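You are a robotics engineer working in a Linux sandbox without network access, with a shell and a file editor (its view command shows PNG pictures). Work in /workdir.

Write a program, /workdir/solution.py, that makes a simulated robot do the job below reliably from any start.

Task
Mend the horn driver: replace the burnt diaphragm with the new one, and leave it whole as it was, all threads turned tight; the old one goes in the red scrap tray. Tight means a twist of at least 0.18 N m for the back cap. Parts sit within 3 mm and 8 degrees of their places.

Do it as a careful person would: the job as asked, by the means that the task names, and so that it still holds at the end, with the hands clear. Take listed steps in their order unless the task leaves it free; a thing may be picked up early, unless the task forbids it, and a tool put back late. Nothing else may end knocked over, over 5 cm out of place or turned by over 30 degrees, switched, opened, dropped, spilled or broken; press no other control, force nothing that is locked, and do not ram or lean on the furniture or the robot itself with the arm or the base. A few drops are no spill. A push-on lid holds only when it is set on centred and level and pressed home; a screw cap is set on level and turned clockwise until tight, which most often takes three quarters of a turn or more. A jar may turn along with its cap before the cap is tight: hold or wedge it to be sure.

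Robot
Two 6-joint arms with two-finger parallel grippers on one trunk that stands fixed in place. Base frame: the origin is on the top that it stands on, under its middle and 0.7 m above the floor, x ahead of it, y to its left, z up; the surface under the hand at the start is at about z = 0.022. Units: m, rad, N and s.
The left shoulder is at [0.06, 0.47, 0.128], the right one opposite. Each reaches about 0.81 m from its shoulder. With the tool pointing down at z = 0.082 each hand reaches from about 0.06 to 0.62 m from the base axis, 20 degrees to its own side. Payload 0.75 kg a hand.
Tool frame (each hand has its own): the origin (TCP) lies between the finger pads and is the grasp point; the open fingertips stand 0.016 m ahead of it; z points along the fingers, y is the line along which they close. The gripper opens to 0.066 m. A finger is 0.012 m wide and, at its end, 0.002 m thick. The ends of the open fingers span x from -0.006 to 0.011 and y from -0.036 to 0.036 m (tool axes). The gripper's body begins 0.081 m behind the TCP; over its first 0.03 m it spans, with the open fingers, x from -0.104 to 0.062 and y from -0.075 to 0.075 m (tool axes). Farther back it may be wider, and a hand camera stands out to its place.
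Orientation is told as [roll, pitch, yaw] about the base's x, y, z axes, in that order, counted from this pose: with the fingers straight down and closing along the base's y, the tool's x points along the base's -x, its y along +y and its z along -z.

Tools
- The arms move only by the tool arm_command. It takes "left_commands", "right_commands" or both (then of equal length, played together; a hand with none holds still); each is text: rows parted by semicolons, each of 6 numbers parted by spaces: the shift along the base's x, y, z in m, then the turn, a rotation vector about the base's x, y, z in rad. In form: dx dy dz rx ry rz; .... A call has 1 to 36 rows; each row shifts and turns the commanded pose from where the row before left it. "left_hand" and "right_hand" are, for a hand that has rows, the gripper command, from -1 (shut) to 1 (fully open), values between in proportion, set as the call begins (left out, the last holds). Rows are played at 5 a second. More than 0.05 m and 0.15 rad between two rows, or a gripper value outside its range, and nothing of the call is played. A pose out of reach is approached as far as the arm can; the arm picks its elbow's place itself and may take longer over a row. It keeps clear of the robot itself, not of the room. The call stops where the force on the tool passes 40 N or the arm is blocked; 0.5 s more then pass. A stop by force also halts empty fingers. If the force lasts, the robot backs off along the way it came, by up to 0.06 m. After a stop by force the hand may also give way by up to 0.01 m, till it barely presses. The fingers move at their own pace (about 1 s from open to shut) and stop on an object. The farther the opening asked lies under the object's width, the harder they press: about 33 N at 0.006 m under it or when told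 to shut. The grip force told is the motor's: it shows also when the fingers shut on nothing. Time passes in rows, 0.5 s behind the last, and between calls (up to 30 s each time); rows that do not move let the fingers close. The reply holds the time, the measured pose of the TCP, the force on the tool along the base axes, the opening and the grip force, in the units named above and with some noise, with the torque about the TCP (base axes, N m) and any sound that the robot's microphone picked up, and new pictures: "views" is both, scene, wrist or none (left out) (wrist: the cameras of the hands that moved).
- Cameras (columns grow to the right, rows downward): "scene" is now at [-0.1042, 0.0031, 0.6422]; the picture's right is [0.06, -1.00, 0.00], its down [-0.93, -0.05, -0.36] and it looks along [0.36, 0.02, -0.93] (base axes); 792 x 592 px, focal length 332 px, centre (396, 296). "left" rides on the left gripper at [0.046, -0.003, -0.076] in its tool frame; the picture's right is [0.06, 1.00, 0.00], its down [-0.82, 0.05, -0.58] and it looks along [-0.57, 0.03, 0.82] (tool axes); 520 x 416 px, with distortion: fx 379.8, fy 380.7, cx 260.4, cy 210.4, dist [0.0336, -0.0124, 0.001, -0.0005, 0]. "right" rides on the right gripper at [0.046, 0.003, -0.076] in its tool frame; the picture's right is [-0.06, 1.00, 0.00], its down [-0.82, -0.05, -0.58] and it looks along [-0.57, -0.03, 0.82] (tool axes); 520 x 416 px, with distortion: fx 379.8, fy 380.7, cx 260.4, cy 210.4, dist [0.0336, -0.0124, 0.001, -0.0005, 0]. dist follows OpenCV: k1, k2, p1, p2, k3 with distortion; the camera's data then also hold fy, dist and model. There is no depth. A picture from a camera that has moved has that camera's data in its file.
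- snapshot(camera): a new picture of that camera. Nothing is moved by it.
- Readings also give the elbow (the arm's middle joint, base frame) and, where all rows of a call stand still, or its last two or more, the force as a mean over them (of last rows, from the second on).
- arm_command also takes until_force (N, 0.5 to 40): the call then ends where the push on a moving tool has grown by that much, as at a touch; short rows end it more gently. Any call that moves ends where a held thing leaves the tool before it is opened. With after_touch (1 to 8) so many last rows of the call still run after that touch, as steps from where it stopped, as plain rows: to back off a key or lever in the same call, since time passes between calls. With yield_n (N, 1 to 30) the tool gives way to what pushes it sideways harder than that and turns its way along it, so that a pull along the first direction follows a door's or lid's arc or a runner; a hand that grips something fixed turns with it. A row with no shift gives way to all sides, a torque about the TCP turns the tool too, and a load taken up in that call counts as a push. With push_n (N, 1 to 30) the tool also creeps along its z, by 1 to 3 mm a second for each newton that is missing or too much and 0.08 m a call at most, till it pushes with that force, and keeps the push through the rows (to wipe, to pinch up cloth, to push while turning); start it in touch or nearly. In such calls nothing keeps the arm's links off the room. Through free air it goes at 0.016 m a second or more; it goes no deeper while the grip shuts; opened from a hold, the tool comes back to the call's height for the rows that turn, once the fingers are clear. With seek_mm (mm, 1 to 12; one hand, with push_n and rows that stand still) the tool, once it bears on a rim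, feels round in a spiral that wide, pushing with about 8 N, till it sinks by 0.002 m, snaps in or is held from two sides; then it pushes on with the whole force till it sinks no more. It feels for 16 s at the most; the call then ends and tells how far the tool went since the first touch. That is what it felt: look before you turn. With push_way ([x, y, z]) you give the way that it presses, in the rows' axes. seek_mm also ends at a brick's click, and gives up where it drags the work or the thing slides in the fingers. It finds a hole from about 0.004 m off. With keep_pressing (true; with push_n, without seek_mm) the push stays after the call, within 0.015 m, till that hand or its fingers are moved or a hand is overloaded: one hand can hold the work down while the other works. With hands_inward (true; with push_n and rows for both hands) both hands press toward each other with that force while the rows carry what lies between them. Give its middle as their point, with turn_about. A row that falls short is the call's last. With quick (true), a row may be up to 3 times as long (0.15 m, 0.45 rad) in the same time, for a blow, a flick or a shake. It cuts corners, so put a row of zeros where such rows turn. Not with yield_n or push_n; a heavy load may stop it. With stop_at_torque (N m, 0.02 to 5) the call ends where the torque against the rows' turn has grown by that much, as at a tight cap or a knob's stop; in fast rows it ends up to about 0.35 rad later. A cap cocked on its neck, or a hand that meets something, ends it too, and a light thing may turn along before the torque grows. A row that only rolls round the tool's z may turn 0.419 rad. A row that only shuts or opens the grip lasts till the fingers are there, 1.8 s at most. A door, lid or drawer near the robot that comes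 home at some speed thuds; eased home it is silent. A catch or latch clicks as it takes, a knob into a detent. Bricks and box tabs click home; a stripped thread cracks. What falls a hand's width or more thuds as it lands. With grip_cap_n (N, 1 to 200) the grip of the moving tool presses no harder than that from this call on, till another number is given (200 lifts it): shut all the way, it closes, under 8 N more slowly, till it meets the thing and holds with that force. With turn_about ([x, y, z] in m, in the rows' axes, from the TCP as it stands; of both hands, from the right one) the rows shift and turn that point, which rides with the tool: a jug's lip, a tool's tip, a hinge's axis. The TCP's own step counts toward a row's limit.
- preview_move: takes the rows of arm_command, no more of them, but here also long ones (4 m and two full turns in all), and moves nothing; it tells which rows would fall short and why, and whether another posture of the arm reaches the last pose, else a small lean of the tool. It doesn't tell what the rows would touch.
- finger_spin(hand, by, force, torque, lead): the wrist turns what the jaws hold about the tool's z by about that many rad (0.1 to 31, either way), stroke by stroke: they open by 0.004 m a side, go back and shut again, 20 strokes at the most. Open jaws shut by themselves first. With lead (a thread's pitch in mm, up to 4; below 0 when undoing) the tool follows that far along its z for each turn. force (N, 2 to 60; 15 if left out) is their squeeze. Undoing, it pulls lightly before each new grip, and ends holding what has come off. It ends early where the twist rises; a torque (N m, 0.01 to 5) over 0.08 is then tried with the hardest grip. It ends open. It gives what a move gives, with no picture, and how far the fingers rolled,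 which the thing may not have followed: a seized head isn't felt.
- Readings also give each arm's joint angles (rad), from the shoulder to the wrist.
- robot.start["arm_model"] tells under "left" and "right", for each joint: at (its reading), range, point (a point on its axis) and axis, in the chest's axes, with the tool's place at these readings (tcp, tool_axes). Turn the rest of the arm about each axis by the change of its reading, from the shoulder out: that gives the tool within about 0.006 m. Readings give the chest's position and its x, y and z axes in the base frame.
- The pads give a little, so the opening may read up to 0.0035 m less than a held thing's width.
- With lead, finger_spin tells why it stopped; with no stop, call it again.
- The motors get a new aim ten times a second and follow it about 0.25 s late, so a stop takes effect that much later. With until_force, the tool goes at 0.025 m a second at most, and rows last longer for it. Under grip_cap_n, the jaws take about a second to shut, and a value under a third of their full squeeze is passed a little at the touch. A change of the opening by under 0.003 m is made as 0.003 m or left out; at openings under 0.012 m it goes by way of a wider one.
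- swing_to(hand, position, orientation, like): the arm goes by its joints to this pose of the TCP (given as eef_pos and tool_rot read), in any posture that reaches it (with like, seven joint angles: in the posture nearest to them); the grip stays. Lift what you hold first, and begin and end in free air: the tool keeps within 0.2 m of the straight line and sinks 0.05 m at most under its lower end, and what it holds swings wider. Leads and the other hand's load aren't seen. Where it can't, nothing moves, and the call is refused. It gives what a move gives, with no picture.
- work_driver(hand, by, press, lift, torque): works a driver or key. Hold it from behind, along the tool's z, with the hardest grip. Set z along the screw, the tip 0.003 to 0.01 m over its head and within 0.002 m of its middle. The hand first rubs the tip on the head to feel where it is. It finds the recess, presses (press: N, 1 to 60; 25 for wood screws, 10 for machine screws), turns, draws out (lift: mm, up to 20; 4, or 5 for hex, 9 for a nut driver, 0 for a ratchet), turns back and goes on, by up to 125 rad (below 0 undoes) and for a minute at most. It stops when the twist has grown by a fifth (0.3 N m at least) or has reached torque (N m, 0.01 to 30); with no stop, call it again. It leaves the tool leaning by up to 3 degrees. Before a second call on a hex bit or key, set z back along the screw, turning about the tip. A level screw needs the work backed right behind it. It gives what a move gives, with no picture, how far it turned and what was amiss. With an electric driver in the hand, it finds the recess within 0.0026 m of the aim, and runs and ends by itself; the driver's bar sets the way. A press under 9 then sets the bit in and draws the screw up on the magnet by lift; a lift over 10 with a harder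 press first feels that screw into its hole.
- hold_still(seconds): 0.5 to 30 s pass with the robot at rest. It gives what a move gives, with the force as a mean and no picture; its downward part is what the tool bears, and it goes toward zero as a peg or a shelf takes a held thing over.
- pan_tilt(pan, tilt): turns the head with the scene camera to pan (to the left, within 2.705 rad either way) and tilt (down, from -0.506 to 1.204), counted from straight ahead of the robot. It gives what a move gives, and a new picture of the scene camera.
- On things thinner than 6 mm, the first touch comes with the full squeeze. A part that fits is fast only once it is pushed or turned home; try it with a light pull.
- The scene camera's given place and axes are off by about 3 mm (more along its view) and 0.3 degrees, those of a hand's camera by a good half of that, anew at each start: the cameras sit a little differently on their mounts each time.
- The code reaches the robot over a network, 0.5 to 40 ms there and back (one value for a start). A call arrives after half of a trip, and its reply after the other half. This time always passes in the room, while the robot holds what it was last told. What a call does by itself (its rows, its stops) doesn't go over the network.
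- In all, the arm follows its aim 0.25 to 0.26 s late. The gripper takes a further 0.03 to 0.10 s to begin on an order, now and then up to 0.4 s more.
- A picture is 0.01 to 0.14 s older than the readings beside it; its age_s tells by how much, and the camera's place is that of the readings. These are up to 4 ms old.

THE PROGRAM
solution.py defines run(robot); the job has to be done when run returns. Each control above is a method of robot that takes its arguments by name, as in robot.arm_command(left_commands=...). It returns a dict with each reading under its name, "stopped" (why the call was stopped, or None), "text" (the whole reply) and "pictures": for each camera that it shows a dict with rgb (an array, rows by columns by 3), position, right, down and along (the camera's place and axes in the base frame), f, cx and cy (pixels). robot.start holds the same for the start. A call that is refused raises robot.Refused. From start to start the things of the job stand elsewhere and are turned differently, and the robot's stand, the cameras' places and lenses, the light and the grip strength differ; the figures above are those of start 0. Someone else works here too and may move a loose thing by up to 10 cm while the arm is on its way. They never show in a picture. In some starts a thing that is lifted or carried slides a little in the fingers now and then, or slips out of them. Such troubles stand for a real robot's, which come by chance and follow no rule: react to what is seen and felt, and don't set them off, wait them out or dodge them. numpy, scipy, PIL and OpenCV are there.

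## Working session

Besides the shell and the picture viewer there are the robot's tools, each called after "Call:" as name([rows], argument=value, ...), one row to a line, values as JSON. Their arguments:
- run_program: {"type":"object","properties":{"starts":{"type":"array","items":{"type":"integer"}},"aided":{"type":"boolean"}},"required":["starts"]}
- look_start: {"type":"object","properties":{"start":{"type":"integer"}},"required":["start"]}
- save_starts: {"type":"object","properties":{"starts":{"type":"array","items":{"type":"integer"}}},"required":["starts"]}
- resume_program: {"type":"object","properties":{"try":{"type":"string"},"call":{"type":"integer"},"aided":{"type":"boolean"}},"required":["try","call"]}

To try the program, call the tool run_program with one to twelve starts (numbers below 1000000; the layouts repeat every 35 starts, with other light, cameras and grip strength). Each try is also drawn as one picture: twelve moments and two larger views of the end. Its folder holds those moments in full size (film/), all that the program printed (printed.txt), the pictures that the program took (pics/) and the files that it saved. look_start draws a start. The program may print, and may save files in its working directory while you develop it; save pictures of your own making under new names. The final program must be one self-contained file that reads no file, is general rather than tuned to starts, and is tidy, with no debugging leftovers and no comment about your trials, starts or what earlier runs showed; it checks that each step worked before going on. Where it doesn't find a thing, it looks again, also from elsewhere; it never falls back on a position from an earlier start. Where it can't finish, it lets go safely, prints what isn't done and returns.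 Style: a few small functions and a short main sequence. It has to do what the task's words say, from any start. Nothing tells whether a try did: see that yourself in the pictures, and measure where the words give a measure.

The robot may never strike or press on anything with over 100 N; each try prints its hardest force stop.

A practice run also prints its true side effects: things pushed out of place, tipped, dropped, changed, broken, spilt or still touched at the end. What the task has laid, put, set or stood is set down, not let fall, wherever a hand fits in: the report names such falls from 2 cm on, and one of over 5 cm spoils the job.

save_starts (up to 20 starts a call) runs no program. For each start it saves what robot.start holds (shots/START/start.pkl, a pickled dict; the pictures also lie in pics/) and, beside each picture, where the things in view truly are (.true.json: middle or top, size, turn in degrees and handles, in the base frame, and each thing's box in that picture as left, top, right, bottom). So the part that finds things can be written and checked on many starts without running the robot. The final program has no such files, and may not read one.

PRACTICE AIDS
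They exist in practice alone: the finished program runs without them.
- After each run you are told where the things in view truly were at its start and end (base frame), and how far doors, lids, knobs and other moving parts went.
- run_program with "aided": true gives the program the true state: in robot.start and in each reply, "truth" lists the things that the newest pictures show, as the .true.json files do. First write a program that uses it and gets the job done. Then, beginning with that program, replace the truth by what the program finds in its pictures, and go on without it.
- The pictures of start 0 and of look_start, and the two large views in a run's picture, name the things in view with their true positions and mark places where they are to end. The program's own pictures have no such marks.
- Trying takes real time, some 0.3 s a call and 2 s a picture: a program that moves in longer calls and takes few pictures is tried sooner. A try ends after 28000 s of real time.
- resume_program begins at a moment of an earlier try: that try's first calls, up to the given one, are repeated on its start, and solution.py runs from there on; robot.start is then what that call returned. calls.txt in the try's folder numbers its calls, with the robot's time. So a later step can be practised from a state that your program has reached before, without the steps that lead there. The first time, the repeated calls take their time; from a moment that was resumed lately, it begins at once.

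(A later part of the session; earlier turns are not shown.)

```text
truly, at the start (base frame, m): new diaphragm middle [0.186, 0.146, 0.01], turned -68.0 degrees; back cap middle [0.14, -0.05, 0.067], turned -90.0 degrees; scrap top [0.1, -0.26, 0.004], turned -66.0 degrees; new four-inch woofer middle [0.31, 0.45, 0.024], turned -90.0 degrees; insulating tape middle [0.43, 0.52, 0.01], turned -90.0 degrees; sanding block middle [0.45, 0.605, 0.015], turned 0.0 degrees; screw dish middle [0.29, 0.585, 0.01], turned -90.0 degrees; subwoofer cabinet middle [0.407, -0.373, 0.109], turned -54.0 degrees; blue cable hank middle [0.433, 0.256, 0.062], turned -90.0 degrees; hand brush middle [0.615, 0.522, 0.039], turned -90.0 degrees; radio cord middle [0.585, 0.384, 0.013]; pink repair ticket middle [0.29, -0.338, 0.001], its own corners [[0.301, -0.302, 0.0], [0.253, -0.337, 0.0], [0.279, -0.374, 0.0], [0.327, -0.339, 0.0]], 100% lying open; portable radio middle [0.365, 0.196, 0.057], turned -90.0 degrees; black speaker wire middle [0.409, -0.242, 0.024]; red speaker wire middle [0.409, -0.246, 0.024]; black rubber strip middle [0.248, -0.349, 0.002], turned -89.0 degrees
truly, at the end (base frame, m): new diaphragm middle [0.186, 0.146, 0.01], turned -68.0 degrees; clamp ring middle [0.142, -0.051, 0.069], turned -92.0 degrees; back cap middle [0.267, 0.096, 0.03], turned -166.0 degrees; burnt diaphragm middle [0.142, -0.051, 0.059], turned -92.0 degrees; scrap top [0.1, -0.26, 0.004], turned -66.0 degrees; radio tone knob middle [0.341, 0.156, 0.106], turned to 0.0 degrees (shut 0.0, open 270.0); radio tuning knob middle [0.341, 0.133, 0.106], turned to 0.0 degrees (shut 0.0, open 270.0); red scrap tray middle [0.1, -0.26, 0.013], turned -66.0 degrees; radio volume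 knob middle [0.341, 0.11, 0.106], turned to 0.0 degrees (shut 0.0, open 270.0); white parts tray middle [0.139, 0.169, 0.007], turned -68.0 degrees; black rubber strip middle [0.248, -0.349, 0.002], turned -89.0 degrees; portable radio middle [0.365, 0.196, 0.057], turned -90.0 degrees; pink repair ticket middle [0.29, -0.338, 0.001], its own corners [[0.301, -0.302, 0.0], [0.253, -0.337, 0.0], [0.279, -0.374, 0.0], [0.327, -0.339, 0.0]], 100% lying open; subwoofer cabinet middle [0.407, -0.373, 0.109], turned -54.0 degrees; blue cable hank middle [0.433, 0.256, 0.062], turned -90.0 degrees; horn driver magnet middle [0.142, -0.051, 0.036], turned -92.0 degrees
truly, parts that move: radio tone knob turns from 0 (shut) to 270 (open) degrees: 0 at the start, 0 to 0 on the way, 0 at the end; radio tuning knob turns from 0 (shut) to 270 (open) degrees: 0 at the start, 0 to 0 on the way, 0 at the end; radio volume knob turns from 0 (shut) to 270 (open) degrees: 0 at the start, 0 to 0 on the way, 0 at the end; right bench drawer slides from 0 (shut) to 280 (open) mm: 0 at the start, 0 to 0 on the way, 0 at the end; radio mode slider slides from 0 (shut) to 12 (open) mm: 0 at the start, 0 to 0 on the way, 0 at the end
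back cap: staged: the held thing left the tool
back cap: the back cap is nowhere to be seen
back cap: the back cap is nowhere to be seen
back cap: the back cap is nowhere to be seen
back cap: the back cap is nowhere to be seen
back cap: the back cap is nowhere to be seen
back cap: the back cap is nowhere to be seen
back cap: the back cap is nowhere to be seen
Not done: take the back cap off
Not done: take the clamp ring off
Not done: put the burnt diaphragm in the scrap tray
Not done: fit the new diaphragm
Not done: put the clamp ring back
Not done: screw the back cap on tight

start 8: the program ran to its end; ended at 2148 s after 1342 calls; force stops 0; side effects: none; picture: runs/029_start8/film.png
truly, at the start (base frame, m): new diaphragm middle [0.117, 0.171, 0.01], turned -115.0 degrees; back cap middle [0.14, 0.0, 0.067], turned -90.0 degrees; scrap top [0.138, -0.203, 0.004], turned -72.0 degrees; radio volume knob middle [0.341, 0.16, 0.106], turned to 0.0 degrees (shut 0.0, open 270.0); radio tuning knob middle [0.341, 0.183, 0.106], turned to 0.0 degrees (shut 0.0, open 270.0); radio tone knob middle [0.341, 0.206, 0.106], turned to 0.0 degrees (shut 0.0, open 270.0); radio mode slider middle [0.34, 0.245, 0.104], slid to 0.0 (shut 0.0, open 0.012); amplifier board middle [0.356, 0.047, 0.066], turned -90.0 degrees; blue amplifier lead middle [0.401, 0.059, 0.054]; portable radio middle [0.365, 0.246, 0.057], turned -90.0 degrees; three-inch woofer middle [0.399, -0.006, 0.067], turned -78.0 degrees; blue cable hank middle [0.433, 0.306, 0.062], turned -90.0 degrees; small transformer middle [0.468, 0.043, 0.063], turned -132.0 degrees; terminal tag middle [0.364, -0.032, 0.051], turned -40.0 degrees; subwoofer cabinet middle [0.407, -0.323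, 0.109], turned -54.0 degrees; square speaker box middle [0.405, 0.003, 0.026], turned -90.0 degrees
truly, at the end (base frame, m): back cap middle [0.14, -0.002, 0.067], turned 0.0 degrees; burnt diaphragm middle [0.138, -0.205, 0.009], turned -138.0 degrees; scrap top [0.138, -0.203, 0.004], turned -72.0 degrees; radio tone knob middle [0.341, 0.206, 0.106], turned to 0.0 degrees (shut 0.0, open 270.0); radio tuning knob middle [0.341, 0.183, 0.106], turned to 0.0 degrees (shut 0.0, open 270.0); radio volume knob middle [0.341, 0.16, 0.106], turned to 0.0 degrees (shut 0.0, open 270.0); red scrap tray middle [0.138, -0.203, 0.013], turned -72.0 degrees; white parts tray middle [0.101, 0.22, 0.007], turned -115.0 degrees; black rubber strip middle [0.248, -0.299, 0.002], turned -89.0 degrees; pink repair ticket middle [0.29, -0.288, 0.001], its own corners [[0.301, -0.252, 0.0], [0.252, -0.287, 0.0], [0.279, -0.324, 0.0], [0.327, -0.289, 0.0]], 100% lying open; subwoofer cabinet middle [0.407, -0.323, 0.109], turned -54.0 degrees; portable radio middle [0.365, 0.246, 0.057], turned -90.0 degrees; blue cable hank middle [0.433, 0.306, 0.062], turned -90.0 degrees; amplifier board middle [0.358, 0.047, 0.066], turned -94.0 degrees; black speaker wire middle [0.409, -0.192, 0.024]; red speaker wire middle [0.409, -0.196, 0.024]
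truly, parts that move: radio volume knob turns from 0 (shut) to 270 (open) degrees: 0 at the start, 0 to 0 on the way, 0 at the end; radio tuning knob turns from 0 (shut) to 270 (open) degrees: 0 at the start, 0 to 0 on the way, 0 at the end; radio tone knob turns from 0 (shut) to 270 (open) degrees: 0 at the start, 0 to 0 on the way, 0 at the end; radio mode slider slides from 0 (shut) to 12 (open) mm: 0 at the start, 0 to 0 on the way, 0 at the end; right bench drawer slides from 0 (shut) to 280 (open) mm: 0 at the start, 0 to 0 on the way, 0 at the end; left bench drawer slides from 0 (shut) to 280 (open) mm: 0 at the start, 0 to 0 on the way, 0 at the end
back cap: staged: the held thing left the tool
back cap: the hand is blocked
back cap: the back cap does not come upright
back cap: stopped in row 8 (left hand): the held thing left the tool; the commanded pose is now the measured one
back cap: the back cap is not where it should be
back cap: stopped in row 19 (right hand): the held thing left the tool; the commanded pose is now the measured one
Done: take the back cap off
Done: take the clamp ring off
Done: put the burnt diaphragm in the scrap tray
Done: fit the new diaphragm
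Done: put the clamp ring back
back cap: staged: the held thing left the tool
Done: screw the back cap on tight

start 9: the program ran to its end; ended at 3797 s after 2377 calls; force stops 0; side effects: none; picture: runs/029_start9/film.png
truly, at the start (base frame, m): new diaphragm middle [0.162, 0.147, 0.01], turned -81.0 degrees; back cap middle [0.14, -0.05, 0.067], turned -90.0 degrees; scrap top [0.069, -0.248, 0.004], turned -69.0 degrees; radio volume knob middle [0.341, 0.11, 0.106], turned to 0.0 degrees (shut 0.0, open 270.0); amplifier board middle [0.356, -0.003, 0.066], turned -90.0 degrees; subwoofer cabinet middle [0.407, -0.373, 0.109], turned -54.0 degrees; radio tuning knob middle [0.341, 0.133, 0.106], turned to 0.0 degrees (shut 0.0, open 270.0); three-inch woofer middle [0.399, -0.056, 0.067], turned -78.0 degrees; terminal tag middle [0.364, -0.082, 0.051], turned -40.0 degrees; blue amplifier lead middle [0.401, 0.009, 0.054]; radio tone knob middle [0.341, 0.156, 0.106], turned to 0.0 degrees (shut 0.0, open 270.0); square speaker box middle [0.405, -0.047, 0.026], turned -90.0 degrees; small transformer middle [0.468, -0.007, 0.063], turned -132.0 degrees; horn driver magnet middle [0.14, -0.05, 0.036], turned -90.0 degrees; pink repair ticket middle [0.29, -0.338, 0.001], its own corners [[0.301, -0.302, 0.0], [0.252, -0.337, 0.0], [0.279, -0.374, 0.0], [0.327, -0.339, 0.0]], 100% lying open; red crocodile clip middle [0.482, -0.046, 0.053], turned 118.0 degrees
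truly, at the end (base frame, m): new diaphragm middle [0.162, 0.147, 0.01], turned -81.0 degrees; clamp ring middle [0.14, -0.05, 0.069], turned -90.0 degrees; back cap middle [0.233, -0.133, 0.023], turned -59.0 degrees; burnt diaphragm middle [0.14, -0.05, 0.059], turned -90.0 degrees; scrap top [0.069, -0.248, 0.004], turned -69.0 degrees; radio tone knob middle [0.341, 0.156, 0.106], turned to 0.0 degrees (shut 0.0, open 270.0); radio tuning knob middle [0.341, 0.133, 0.106], turned to 0.0 degrees (shut 0.0, open 270.0); radio volume knob middle [0.341, 0.11, 0.106], turned to 0.0 degrees (shut 0.0, open 270.0); white parts tray middle [0.122, 0.179, 0.007], turned -81.0 degrees; red scrap tray middle [0.069, -0.248, 0.013], turned -69.0 degrees; black rubber strip middle [0.248, -0.349, 0.002], turned -89.0 degrees; pink repair ticket middle [0.29, -0.338, 0.001], its own corners [[0.301, -0.302, 0.0], [0.252, -0.337, 0.0], [0.279, -0.374, 0.0], [0.327, -0.339, 0.0]], 100% lying open; portable radio middle [0.365, 0.196, 0.057], turned -90.0 degrees; subwoofer cabinet middle [0.407, -0.373, 0.109], turned -54.0 degrees; horn driver magnet middle [0.14, -0.05, 0.036], turned -90.0 degrees; blue cable hank middle [0.433, 0.256, 0.062], turned -90.0 degrees
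truly, parts that move: radio volume knob turns from 0 (shut) to 270 (open) degrees: 0 at the start, 0 to 0 on the way, 0 at the end; radio tuning knob turns from 0 (shut) to 270 (open) degrees: 0 at the start, 0 to 0 on the way, 0 at the end; radio tone knob turns from 0 (shut) to 270 (open) degrees: 0 at the start, 0 to 0 on the way, 0 at the end; right bench drawer slides from 0 (shut) to 280 (open) mm: 0 at the start, 0 to 0 on the way, 0 at the end
back cap: staged: the held thing left the tool
back cap: the back cap does not come upright
back cap: the back cap does not come upright
back cap: the back cap does not come upright
back cap: the back cap is not where it should be
back cap: the back cap does not come upright
back cap: the back cap does not come upright
back cap: the back cap does not come upright
Not done: take the back cap off
Not done: take the clamp ring off
Not done: put the burnt diaphragm in the scrap tray
Not done: fit the new diaphragm
Not done: put the clamp ring back
Not done: screw the back cap on tight

start 10: the program ran to its end; ended at 1517 s after 944 calls; force stops 0; side effects: none; picture: runs/029_start10/film.png
truly, at the start (base frame, m): new diaphragm middle [0.142, 0.187, 0.01], turned -80.0 degrees; back cap middle [0.14, 0.0, 0.067], turned -90.0 degrees; scrap top [0.158, -0.178, 0.004], turned -81.0 degrees; radio volume knob middle [0.341, 0.16, 0.106], turned to 0.0 degrees (shut 0.0, open 270.0); radio tuning knob middle [0.341, 0.183, 0.106], turned to 0.0 degrees (shut 0.0, open 270.0); radio tone knob middle [0.341, 0.206, 0.106], turned to 0.0 degrees (shut 0.0, open 270.0); radio mode slider middle [0.34, 0.245, 0.104], slid to 0.0 (shut 0.0, open 0.012); amplifier board middle [0.356, 0.047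, 0.066], turned -90.0 degrees; blue amplifier lead middle [0.401, 0.059, 0.054]; three-inch woofer middle [0.399, -0.006, 0.067], turned -78.0 degrees; terminal tag middle [0.364, -0.032, 0.051], turned -40.0 degrees; short cream wire middle [0.409, -0.049, 0.051], turned -90.0 degrees; small transformer middle [0.468, 0.043, 0.063], turned -132.0 degrees; portable radio middle [0.365, 0.246, 0.057], turned -90.0 degrees; black speaker wire middle [0.409, -0.192, 0.024]; red speaker wire middle [0.409, -0.196, 0.024]
truly, at the end (base frame, m): new diaphragm middle [0.14, 0.0, 0.059], turned -89.0 degrees; clamp ring middle [0.14, 0.0, 0.069], turned -88.0 degrees; back cap middle [0.29, -0.027, 0.023], turned 86.0 degrees; burnt diaphragm middle [0.158, -0.179, 0.009], turned -141.0 degrees; scrap top [0.158, -0.178, 0.004], turned -81.0 degrees; radio tone knob middle [0.341, 0.206, 0.106], turned to 0.0 degrees (shut 0.0, open 270.0); radio tuning knob middle [0.341, 0.183, 0.106], turned to 0.0 degrees (shut 0.0, open 270.0); radio volume knob middle [0.341, 0.16, 0.106], turned to 0.0 degrees (shut 0.0, open 270.0); red scrap tray middle [0.158, -0.178, 0.013], turned -81.0 degrees; white parts tray middle [0.101, 0.219, 0.007], turned -80.0 degrees; black rubber strip middle [0.248, -0.299, 0.002], turned -89.0 degrees; pink repair ticket middle [0.29, -0.288, 0.001], its own corners [[0.301, -0.252, 0.0], [0.252, -0.287, 0.0], [0.279, -0.324, 0.0], [0.327, -0.289, 0.0]], 100% lying open; portable radio middle [0.365, 0.246, 0.057], turned -90.0 degrees; subwoofer cabinet middle [0.407, -0.323, 0.109], turned -54.0 degrees; blue cable hank middle [0.433, 0.306, 0.062], turned -90.0 degrees; amplifier board middle [0.356, 0.047, 0.066], turned -90.0 degrees
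truly, parts that move: radio volume knob turns from 0 (shut) to 270 (open) degrees: 0 at the start, 0 to 0 on the way, 0 at the end; radio tuning knob turns from 0 (shut) to 270 (open) degrees: 0 at the start, 0 to 0 on the way, 0 at the end; radio tone knob turns from 0 (shut) to 270 (open) degrees: 0 at the start, 0 to 0 on the way, 0 at the end; radio mode slider slides from 0 (shut) to 12 (open) mm: 0 at the start, 0 to 0 on the way, 0 at the end; right bench drawer slides from 0 (shut) to 280 (open) mm: 0 at the start, 0 to 0 on the way, 0 at the end; left bench drawer slides from 0 (shut) to 280 (open) mm: 0 at the start, 0 to 0 on the way, 0 at the end
back cap: staged: the held thing left the tool
back cap: the back cap is nowhere to be seen
Done: take the back cap off
Done: take the clamp ring off
Done: put the burnt diaphragm in the scrap tray
Done: fit the new diaphragm
Done: put the clamp ring back
back cap: staged: the held thing left the tool
back cap: the back cap is not where it should be
back cap: the back cap is not where it should be
back cap: the back cap is not where it should be
back cap: the back cap is not where it should be
back cap: the back cap is not where it should be
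back cap: the back cap is not where it should be
back cap: the back cap is not where it should be
Not done: screw the back cap on tight

start 14: the program ran to its end; ended at 1971 s after 1246 calls; force stops 0; side effects: none; picture: runs/029_start14/film.png
truly, at the start (base frame, m): new diaphragm middle [0.103, 0.152, 0.01], turned -105.0 degrees; back cap middle [0.14, 0.0, 0.067], turned -90.0 degrees; scrap top [0.064, -0.138, 0.004], turned -89.0 degrees; radio volume knob middle [0.341, 0.16, 0.106], turned to 0.0 degrees (shut 0.0, open 270.0); radio tuning knob middle [0.341, 0.183, 0.106], turned to 0.0 degrees (shut 0.0, open 270.0); radio tone knob middle [0.341, 0.206, 0.106], turned to 0.0 degrees (shut 0.0, open 270.0); terminal tag middle [0.364, -0.032, 0.051], turned -40.0 degrees; radio mode slider middle [0.34, 0.245, 0.104], slid to 0.0 (shut 0.0, open 0.012); three-inch woofer middle [0.399, -0.006, 0.067], turned -78.0 degrees; short cream wire middle [0.409, -0.049, 0.051], turned -90.0 degrees; amplifier board middle [0.356, 0.047, 0.066], turned -90.0 degrees; black speaker wire middle [0.409, -0.192, 0.024]; blue amplifier lead middle [0.401, 0.059, 0.054]; red speaker wire middle [0.409, -0.196, 0.024]; square speaker box middle [0.405, 0.003, 0.026], turned -90.0 degrees; white crocodile clip middle [0.483, -0.021, 0.053], turned -82.0 degrees
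truly, at the end (base frame, m): new diaphragm middle [0.14, 0.0, 0.059], turned -89.0 degrees; back cap middle [0.14, 0.0, 0.067], turned 78.0 degrees; burnt diaphragm middle [0.062, -0.135, 0.009], turned -101.0 degrees; scrap top [0.064, -0.138, 0.004], turned -89.0 degrees; radio tone knob middle [0.341, 0.206, 0.106], turned to 0.0 degrees (shut 0.0, open 270.0); radio tuning knob middle [0.341, 0.183, 0.106], turned to 0.0 degrees (shut 0.0, open 270.0); radio volume knob middle [0.341, 0.16, 0.106], turned to 0.0 degrees (shut 0.0, open 270.0); black rubber strip middle [0.248, -0.299, 0.002], turned -89.0 degrees; white parts tray middle [0.079, 0.198, 0.007], turned -105.0 degrees; pink repair ticket middle [0.29, -0.288, 0.001], its own corners [[0.301, -0.252, 0.0], [0.252, -0.287, 0.0], [0.279, -0.324, 0.0], [0.327, -0.289, 0.0]], 100% lying open; portable radio middle [0.365, 0.246, 0.057], turned -90.0 degrees; subwoofer cabinet middle [0.407, -0.323, 0.109], turned -54.0 degrees; red scrap tray middle [0.064, -0.138, 0.013], turned -89.0 degrees; blue cable hank middle [0.433, 0.306, 0.062], turned -90.0 degrees; amplifier board middle [0.356, 0.047, 0.066], turned -90.0 degrees; black speaker wire middle [0.409, -0.192, 0.024]
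truly, parts that move: radio volume knob turns from 0 (shut) to 270 (open) degrees: 0 at the start, 0 to 0 on the way, 0 at the end; radio tuning knob turns from 0 (shut) to 270 (open) degrees: 0 at the start, 0 to 0 on the way, 0 at the end; radio tone knob turns from 0 (shut) to 270 (open) degrees: 0 at the start, 0 to 0 on the way, 0 at the end; radio mode slider slides from 0 (shut) to 12 (open) mm: 0 at the start, 0 to 0 on the way, 0 at the end; right bench drawer slides from 0 (shut) to 280 (open) mm: 0 at the start, 0 to 0 on the way, 0 at the end; left bench drawer slides from 0 (shut) to 280 (open) mm: 0 at the start, 0 to 0 on the way, 0 at the end
back cap: staged: the held thing left the tool
back cap: the back cap does not come upright
back cap: the back cap is not where it should be
Done: take the back cap off
Done: take the clamp ring off
Done: put the burnt diaphragm in the scrap tray
Done: fit the new diaphragm
clamp ring: stopped in row 8 (right hand): the held thing left the tool; the commanded pose is now the measured one
Done: put the clamp ring back
back cap: staged: the held thing left the tool
back cap: stopped in row 5 (right hand): the held thing left the tool; the commanded pose is now the measured one
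Done: screw the back cap on tight

start 17: the program ran to its end; ended at 978 s after 661 calls; force stops 0; side effects: none; picture: runs/029_start17/film.png
truly, at the start (base frame, m): new diaphragm middle [0.11, 0.187, 0.01], turned -108.0 degrees; back cap middle [0.14, 0.0, 0.067], turned -90.0 degrees; scrap top [0.077, -0.145, 0.004], turned -100.0 degrees; radio tone knob middle [0.341, 0.206, 0.106], turned to 0.0 degrees (shut 0.0, open 270.0); radio tuning knob middle [0.341, 0.183, 0.106], turned to 0.0 degrees (shut 0.0, open 270.0); radio volume knob middle [0.341, 0.16, 0.106], turned to 0.0 degrees (shut 0.0, open 270.0); portable radio middle [0.365, 0.246, 0.057], turned -90.0 degrees; blue cable hank middle [0.433, 0.306, 0.062], turned -90.0 degrees; terminal tag middle [0.364, -0.032, 0.051], turned -40.0 degrees; three-inch woofer middle [0.399, -0.006, 0.067], turned -78.0 degrees; short cream wire middle [0.409, -0.049, 0.051], turned -90.0 degrees; amplifier board middle [0.356, 0.047, 0.066], turned -90.0 degrees; blue amplifier lead middle [0.401, 0.059, 0.054]; black speaker wire middle [0.409, -0.192, 0.024]; red speaker wire middle [0.409, -0.196, 0.024]; square speaker box middle [0.405, 0.003, 0.026], turned -90.0 degrees
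truly, at the end (base frame, m): new diaphragm middle [0.14, -0.001, 0.059], turned -90.0 degrees; clamp ring middle [0.139, -0.001, 0.068], turned -90.0 degrees; back cap middle [0.14, 0.0, 0.067], turned -93.0 degrees; burnt diaphragm middle [0.076, -0.145, 0.009], turned -103.0 degrees; scrap top [0.077, -0.145, 0.004], turned -100.0 degrees; radio tone knob middle [0.341, 0.206, 0.106], turned to 0.0 degrees (shut 0.0, open 270.0); radio tuning knob middle [0.341, 0.183, 0.106], turned to 0.0 degrees (shut 0.0, open 270.0); radio volume knob middle [0.341, 0.16, 0.106], turned to 0.0 degrees (shut 0.0, open 270.0); black rubber strip middle [0.248, -0.299, 0.002], turned -89.0 degrees; white parts tray middle [0.089, 0.234, 0.007], turned -108.0 degrees; portable radio middle [0.365, 0.246, 0.057], turned -90.0 degrees; pink repair ticket middle [0.29, -0.288, 0.001], its own corners [[0.301, -0.252, 0.0], [0.252, -0.287, 0.0], [0.279, -0.324, 0.0], [0.327, -0.289, 0.0]], 100% lying open; subwoofer cabinet middle [0.407, -0.323, 0.109], turned -54.0 degrees; red scrap tray middle [0.077, -0.145, 0.013], turned -100.0 degrees; blue cable hank middle [0.433, 0.306, 0.062], turned -90.0 degrees; amplifier board middle [0.356, 0.047, 0.066], turned -90.0 degrees
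truly, parts that move: radio tone knob turns from 0 (shut) to 270 (open) degrees: 0 at the start, 0 to 0 on the way, 0 at the end; radio tuning knob turns from 0 (shut) to 270 (open) degrees: 0 at the start, 0 to 0 on the way, 0 at the end; radio volume knob turns from 0 (shut) to 270 (open) degrees: 0 at the start, 0 to 0 on the way, 0 at the end; right bench drawer slides from 0 (shut) to 280 (open) mm: 0 at the start, 0 to 0 on the way, 0 at the end; left bench drawer slides from 0 (shut) to 280 (open) mm: 0 at the start, 0 to 0 on the way, 0 at the end
back cap: staged: the held thing left the tool
Done: take the back cap off
Done: take the clamp ring off
Done: put the burnt diaphragm in the scrap tray
Done: fit the new diaphragm
Done: put the clamp ring back
back cap: staged: the held thing left the tool
back cap: the driver is not where it was
Done: screw the back cap on tight

start 20: the program ran to its end; ended at 1438 s after 919 calls; force stops 0; side effects: none; picture: runs/029_start20/film.png
truly, at the start (base frame, m): new diaphragm middle [0.185, 0.189, 0.01], turned -54.0 degrees; back cap middle [0.14, -0.05, 0.067], turned -90.0 degrees; scrap top [0.125, -0.246, 0.004], turned -119.0 degrees; subwoofer cabinet middle [0.407, -0.373, 0.109], turned -54.0 degrees; radio volume knob middle [0.341, 0.11, 0.106], turned to 0.0 degrees (shut 0.0, open 270.0); radio tuning knob middle [0.341, 0.133, 0.106], turned to 0.0 degrees (shut 0.0, open 270.0); radio tone knob middle [0.341, 0.156, 0.106], turned to 0.0 degrees (shut 0.0, open 270.0); red speaker wire middle [0.409, -0.246, 0.024]; black speaker wire middle [0.409, -0.242, 0.024]; radio mode slider middle [0.34, 0.195, 0.104], slid to 0.0 (shut 0.0, open 0.012); amplifier board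 middle [0.356, -0.003, 0.066], turned -90.0 degrees; pink repair ticket middle [0.29, -0.338, 0.001], its own corners [[0.301, -0.302, 0.0], [0.253, -0.337, 0.0], [0.279, -0.374, 0.0], [0.327, -0.339, 0.0]], 100% lying open; black rubber strip middle [0.248, -0.349, 0.002], turned -89.0 degrees; blue amplifier lead middle [0.401, 0.009, 0.054]; three-inch woofer middle [0.399, -0.056, 0.067], turned -78.0 degrees; terminal tag middle [0.364, -0.082, 0.051], turned -40.0 degrees
truly, at the end (base frame, m): new diaphragm middle [0.14, -0.05, 0.059], turned -90.0 degrees; back cap middle [0.14, -0.05, 0.067], turned -24.0 degrees; burnt diaphragm middle [0.125, -0.247, 0.009], turned -140.0 degrees; scrap top [0.125, -0.246, 0.004], turned -119.0 degrees; radio mode slider middle [0.34, 0.195, 0.104], slid to 0.0 (shut 0.0, open 0.012); radio tone knob middle [0.341, 0.156, 0.106], turned to 0.0 degrees (shut 0.0, open 270.0); red scrap tray middle [0.125, -0.246, 0.013], turned -119.0 degrees; radio tuning knob middle [0.341, 0.133, 0.106], turned to 0.0 degrees (shut 0.0, open 270.0); white parts tray middle [0.134, 0.199, 0.007], turned -54.0 degrees; radio volume knob middle [0.341, 0.11, 0.106], turned to 0.0 degrees (shut 0.0, open 270.0); black rubber strip middle [0.248, -0.349, 0.002], turned -89.0 degrees; portable radio middle [0.365, 0.196, 0.057], turned -90.0 degrees; pink repair ticket middle [0.29, -0.338, 0.001], its own corners [[0.301, -0.302, 0.0], [0.253, -0.337, 0.0], [0.279, -0.374, 0.0], [0.327, -0.339, 0.0]], 100% lying open; subwoofer cabinet middle [0.407, -0.373, 0.109], turned -54.0 degrees; blue cable hank middle [0.433, 0.256, 0.062], turned -90.0 degrees; horn driver magnet middle [0.14, -0.05, 0.036], turned -90.0 degrees
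truly, parts that move: radio volume knob turns from 0 (shut) to 270 (open) degrees: 0 at the start, 0 to 0 on the way, 0 at the end; radio tuning knob turns from 0 (shut) to 270 (open) degrees: 0 at the start, 0 to 0 on the way, 0 at the end; radio tone knob turns from 0 (shut) to 270 (open) degrees: 0 at the start, 0 to 0 on the way, 0 at the end; radio mode slider slides from 0 (shut) to 12 (open) mm: 0 at the start, 0 to 0 on the way, 0 at the end; right bench drawer slides from 0 (shut) to 280 (open) mm: 0 at the start, 0 to 0 on the way, 0 at the end; left bench drawer slides from 0 (shut) to 280 (open) mm: 0 at the start, 0 to 0 on the way, 0 at the end
back cap: staged: the held thing left the tool
Done: take the back cap off
Done: take the clamp ring off
Done: put the burnt diaphragm in the scrap tray
new diaphragm: the new diaphragm is not where it should be
Done: fit the new diaphragm
Done: put the clamp ring back
back cap: staged: the held thing left the tool
Done: screw the back cap on tight

start 26: the program ran to its end; ended at 1083 s after 719 calls; force stops 0; side effects: none; picture: runs/029_start26/film.png
truly, at the start (base frame, m): new diaphragm middle [0.122, 0.141, 0.01], turned -120.0 degrees; back cap middle [0.14, -0.05, 0.067], turned -90.0 degrees; scrap top [0.089, -0.246, 0.004], turned -128.0 degrees; radio volume knob middle [0.341, 0.11, 0.106], turned to 0.0 degrees (shut 0.0, open 270.0); radio tuning knob middle [0.341, 0.133, 0.106], turned to 0.0 degrees (shut 0.0, open 270.0); amplifier board middle [0.356, -0.003, 0.066], turned -90.0 degrees; subwoofer cabinet middle [0.407, -0.373, 0.109], turned -54.0 degrees; radio tone knob middle [0.341, 0.156, 0.106], turned to 0.0 degrees (shut 0.0, open 270.0);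 blue amplifier lead middle [0.401, 0.009, 0.054]; three-inch woofer middle [0.399, -0.056, 0.067], turned -78.0 degrees; terminal tag middle [0.364, -0.082, 0.051], turned -40.0 degrees; square speaker box middle [0.405, -0.047, 0.026], turned -90.0 degrees; small transformer middle [0.468, -0.007, 0.063], turned -132.0 degrees; horn driver magnet middle [0.14, -0.05, 0.036], turned -90.0 degrees; pink repair ticket middle [0.29, -0.338, 0.001], its own corners [[0.301, -0.302, 0.0], [0.252, -0.337, 0.0], [0.279, -0.374, 0.0], [0.327, -0.339, 0.0]], 100% lying open; red crocodile clip middle [0.482, -0.046, 0.053], turned 118.0 degrees
truly, at the end (base frame, m): new diaphragm middle [0.14, -0.05, 0.059], turned -90.0 degrees; clamp ring middle [0.14, -0.05, 0.068], turned -90.0 degrees; back cap middle [0.14, -0.05, 0.067], turned -138.0 degrees; burnt diaphragm middle [0.087, -0.246, 0.009], turned -129.0 degrees; scrap top [0.089, -0.246, 0.004], turned -128.0 degrees; radio tone knob middle [0.341, 0.156, 0.106], turned to 0.0 degrees (shut 0.0, open 270.0); radio tuning knob middle [0.341, 0.133, 0.106], turned to 0.0 degrees (shut 0.0, open 270.0); radio volume knob middle [0.341, 0.11, 0.106], turned to 0.0 degrees (shut 0.0, open 270.0); white parts tray middle [0.11, 0.191, 0.007], turned -120.0 degrees; red scrap tray middle [0.089, -0.246, 0.013], turned -128.0 degrees; black rubber strip middle [0.248, -0.349, 0.002], turned -89.0 degrees; portable radio middle [0.365, 0.196, 0.057], turned -90.0 degrees; pink repair ticket middle [0.29, -0.338, 0.001], its own corners [[0.301, -0.302, 0.0], [0.252, -0.337, 0.0], [0.279, -0.374, 0.0], [0.327, -0.339, 0.0]], 100% lying open; subwoofer cabinet middle [0.407, -0.373, 0.109], turned -54.0 degrees; blue cable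 hank middle [0.433, 0.256, 0.062], turned -90.0 degrees; horn driver magnet middle [0.14, -0.05, 0.036], turned -90.0 degrees
truly, parts that move: radio volume knob turns from 0 (shut) to 270 (open) degrees: 0 at the start, 0 to 0 on the way, 0 at the end; radio tuning knob turns from 0 (shut) to 270 (open) degrees: 0 at the start, 0 to 0 on the way, 0 at the end; radio tone knob turns from 0 (shut) to 270 (open) degrees: 0 at the start, 0 to 0 on the way, 0 at the end; right bench drawer slides from 0 (shut) to 280 (open) mm: 0 at the start, 0 to 0 on the way, 0 at the end; left bench drawer slides from 0 (shut) to 280 (open) mm: 0 at the start, 0 to 0 on the way, 0 at the end
back cap: staged: the held thing left the tool
Done: take the back cap off
Done: take the clamp ring off
Done: put the burnt diaphragm in the scrap tray
Done: fit the new diaphragm
Done: put the clamp ring back
back cap: staged: the held thing left the tool
Done: screw the back cap on tight

start 29: the program ran to its end; ended at 2788 s after 1738 calls; force stops 0; side effects: none; picture: runs/029_start29/film.png
truly, at the start (base frame, m): new diaphragm middle [0.186, 0.194, 0.01], turned -79.0 degrees; back cap middle [0.14, 0.0, 0.067], turned -90.0 degrees; scrap top [0.127, -0.153, 0.004], turned -107.0 degrees; radio volume knob middle [0.341, 0.16, 0.106], turned to 0.0 degrees (shut 0.0, open 270.0); radio tuning knob middle [0.341, 0.183, 0.106], turned to 0.0 degrees (shut 0.0, open 270.0); radio tone knob middle [0.341, 0.206, 0.106], turned to 0.0 degrees (shut 0.0, open 270.0); radio mode slider middle [0.34, 0.245, 0.104], slid to 0.0 (shut 0.0, open 0.012); terminal tag middle [0.364, -0.032, 0.051], turned -40.0 degrees; short cream wire middle [0.409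, -0.049, 0.051], turned -90.0 degrees; black speaker wire middle [0.409, -0.192, 0.024]; red speaker wire middle [0.409, -0.196, 0.024]; amplifier board middle [0.356, 0.047, 0.066], turned -90.0 degrees; subwoofer cabinet middle [0.407, -0.323, 0.109], turned -54.0 degrees; three-inch woofer middle [0.399, -0.006, 0.067], turned -78.0 degrees; blue amplifier lead middle [0.401, 0.059, 0.054]; portable radio middle [0.365, 0.246, 0.057], turned -90.0 degrees
truly, at the end (base frame, m): new diaphragm middle [0.137, -0.002, 0.059], turned -85.0 degrees; clamp ring middle [0.136, -0.002, 0.069], turned -85.0 degrees; back cap middle [0.236, -0.063, 0.023], turned -57.0 degrees; burnt diaphragm middle [0.128, -0.151, 0.009], turned -134.0 degrees; scrap top [0.127, -0.153, 0.004], turned -107.0 degrees; radio tone knob middle [0.341, 0.206, 0.106], turned to 0.0 degrees (shut 0.0, open 270.0); radio tuning knob middle [0.341, 0.183, 0.106], turned to 0.0 degrees (shut 0.0, open 270.0); radio volume knob middle [0.341, 0.16, 0.106], turned to 0.0 degrees (shut 0.0, open 270.0); white parts tray middle [0.144, 0.224, 0.007], turned -79.0 degrees; black rubber strip middle [0.248, -0.299, 0.002], turned -89.0 degrees; red scrap tray middle [0.127, -0.153, 0.013], turned -107.0 degrees; pink repair ticket middle [0.29, -0.288, 0.001], its own corners [[0.301, -0.252, 0.0], [0.252, -0.287, 0.0], [0.279, -0.324, 0.0], [0.327, -0.289, 0.0]], 100% lying open; portable radio middle [0.365, 0.246, 0.057], turned -90.0 degrees; subwoofer cabinet middle [0.407, -0.323, 0.109], turned -54.0 degrees; blue cable hank middle [0.433, 0.306, 0.062], turned -90.0 degrees; amplifier board middle [0.356, 0.047, 0.066], turned -90.0 degrees
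truly, parts that move: radio volume knob turns from 0 (shut) to 270 (open) degrees: 0 at the start, 0 to 0 on the way, 0 at the end; radio tuning knob turns from 0 (shut) to 270 (open) degrees: 0 at the start, 0 to 0 on the way, 0 at the end; radio tone knob turns from 0 (shut) to 270 (open) degrees: 0 at the start, 0 to 0 on the way, 0 at the end; radio mode slider slides from 0 (shut) to 12 (open) mm: 0 at the start, 0 to 0 on the way, 0 at the end; right bench drawer slides from 0 (shut) to 280 (open) mm: 0 at the start, 0 to 0 on the way, 0 at the end; left bench drawer slides from 0 (shut) to 280 (open) mm: 0 at the start, 0 to 0 on the way, 0 at the end
back cap: staged: the held thing left the tool
Done: take the back cap off
Done: take the clamp ring off
Done: put the burnt diaphragm in the scrap tray
Done: fit the new diaphragm
Done: put the clamp ring back
back cap: staged: the held thing left the tool
back cap: the back cap does not come upright
back cap: stopped in row 9 (right hand): the held thing left the tool; the commanded pose is now the measured one
back cap: the hand is blocked
back cap: the hand is blocked
back cap: the back cap does not come upright
back cap: the back cap does not come upright
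back cap: the back cap does not come upright
Not done: screw the back cap on tight
```

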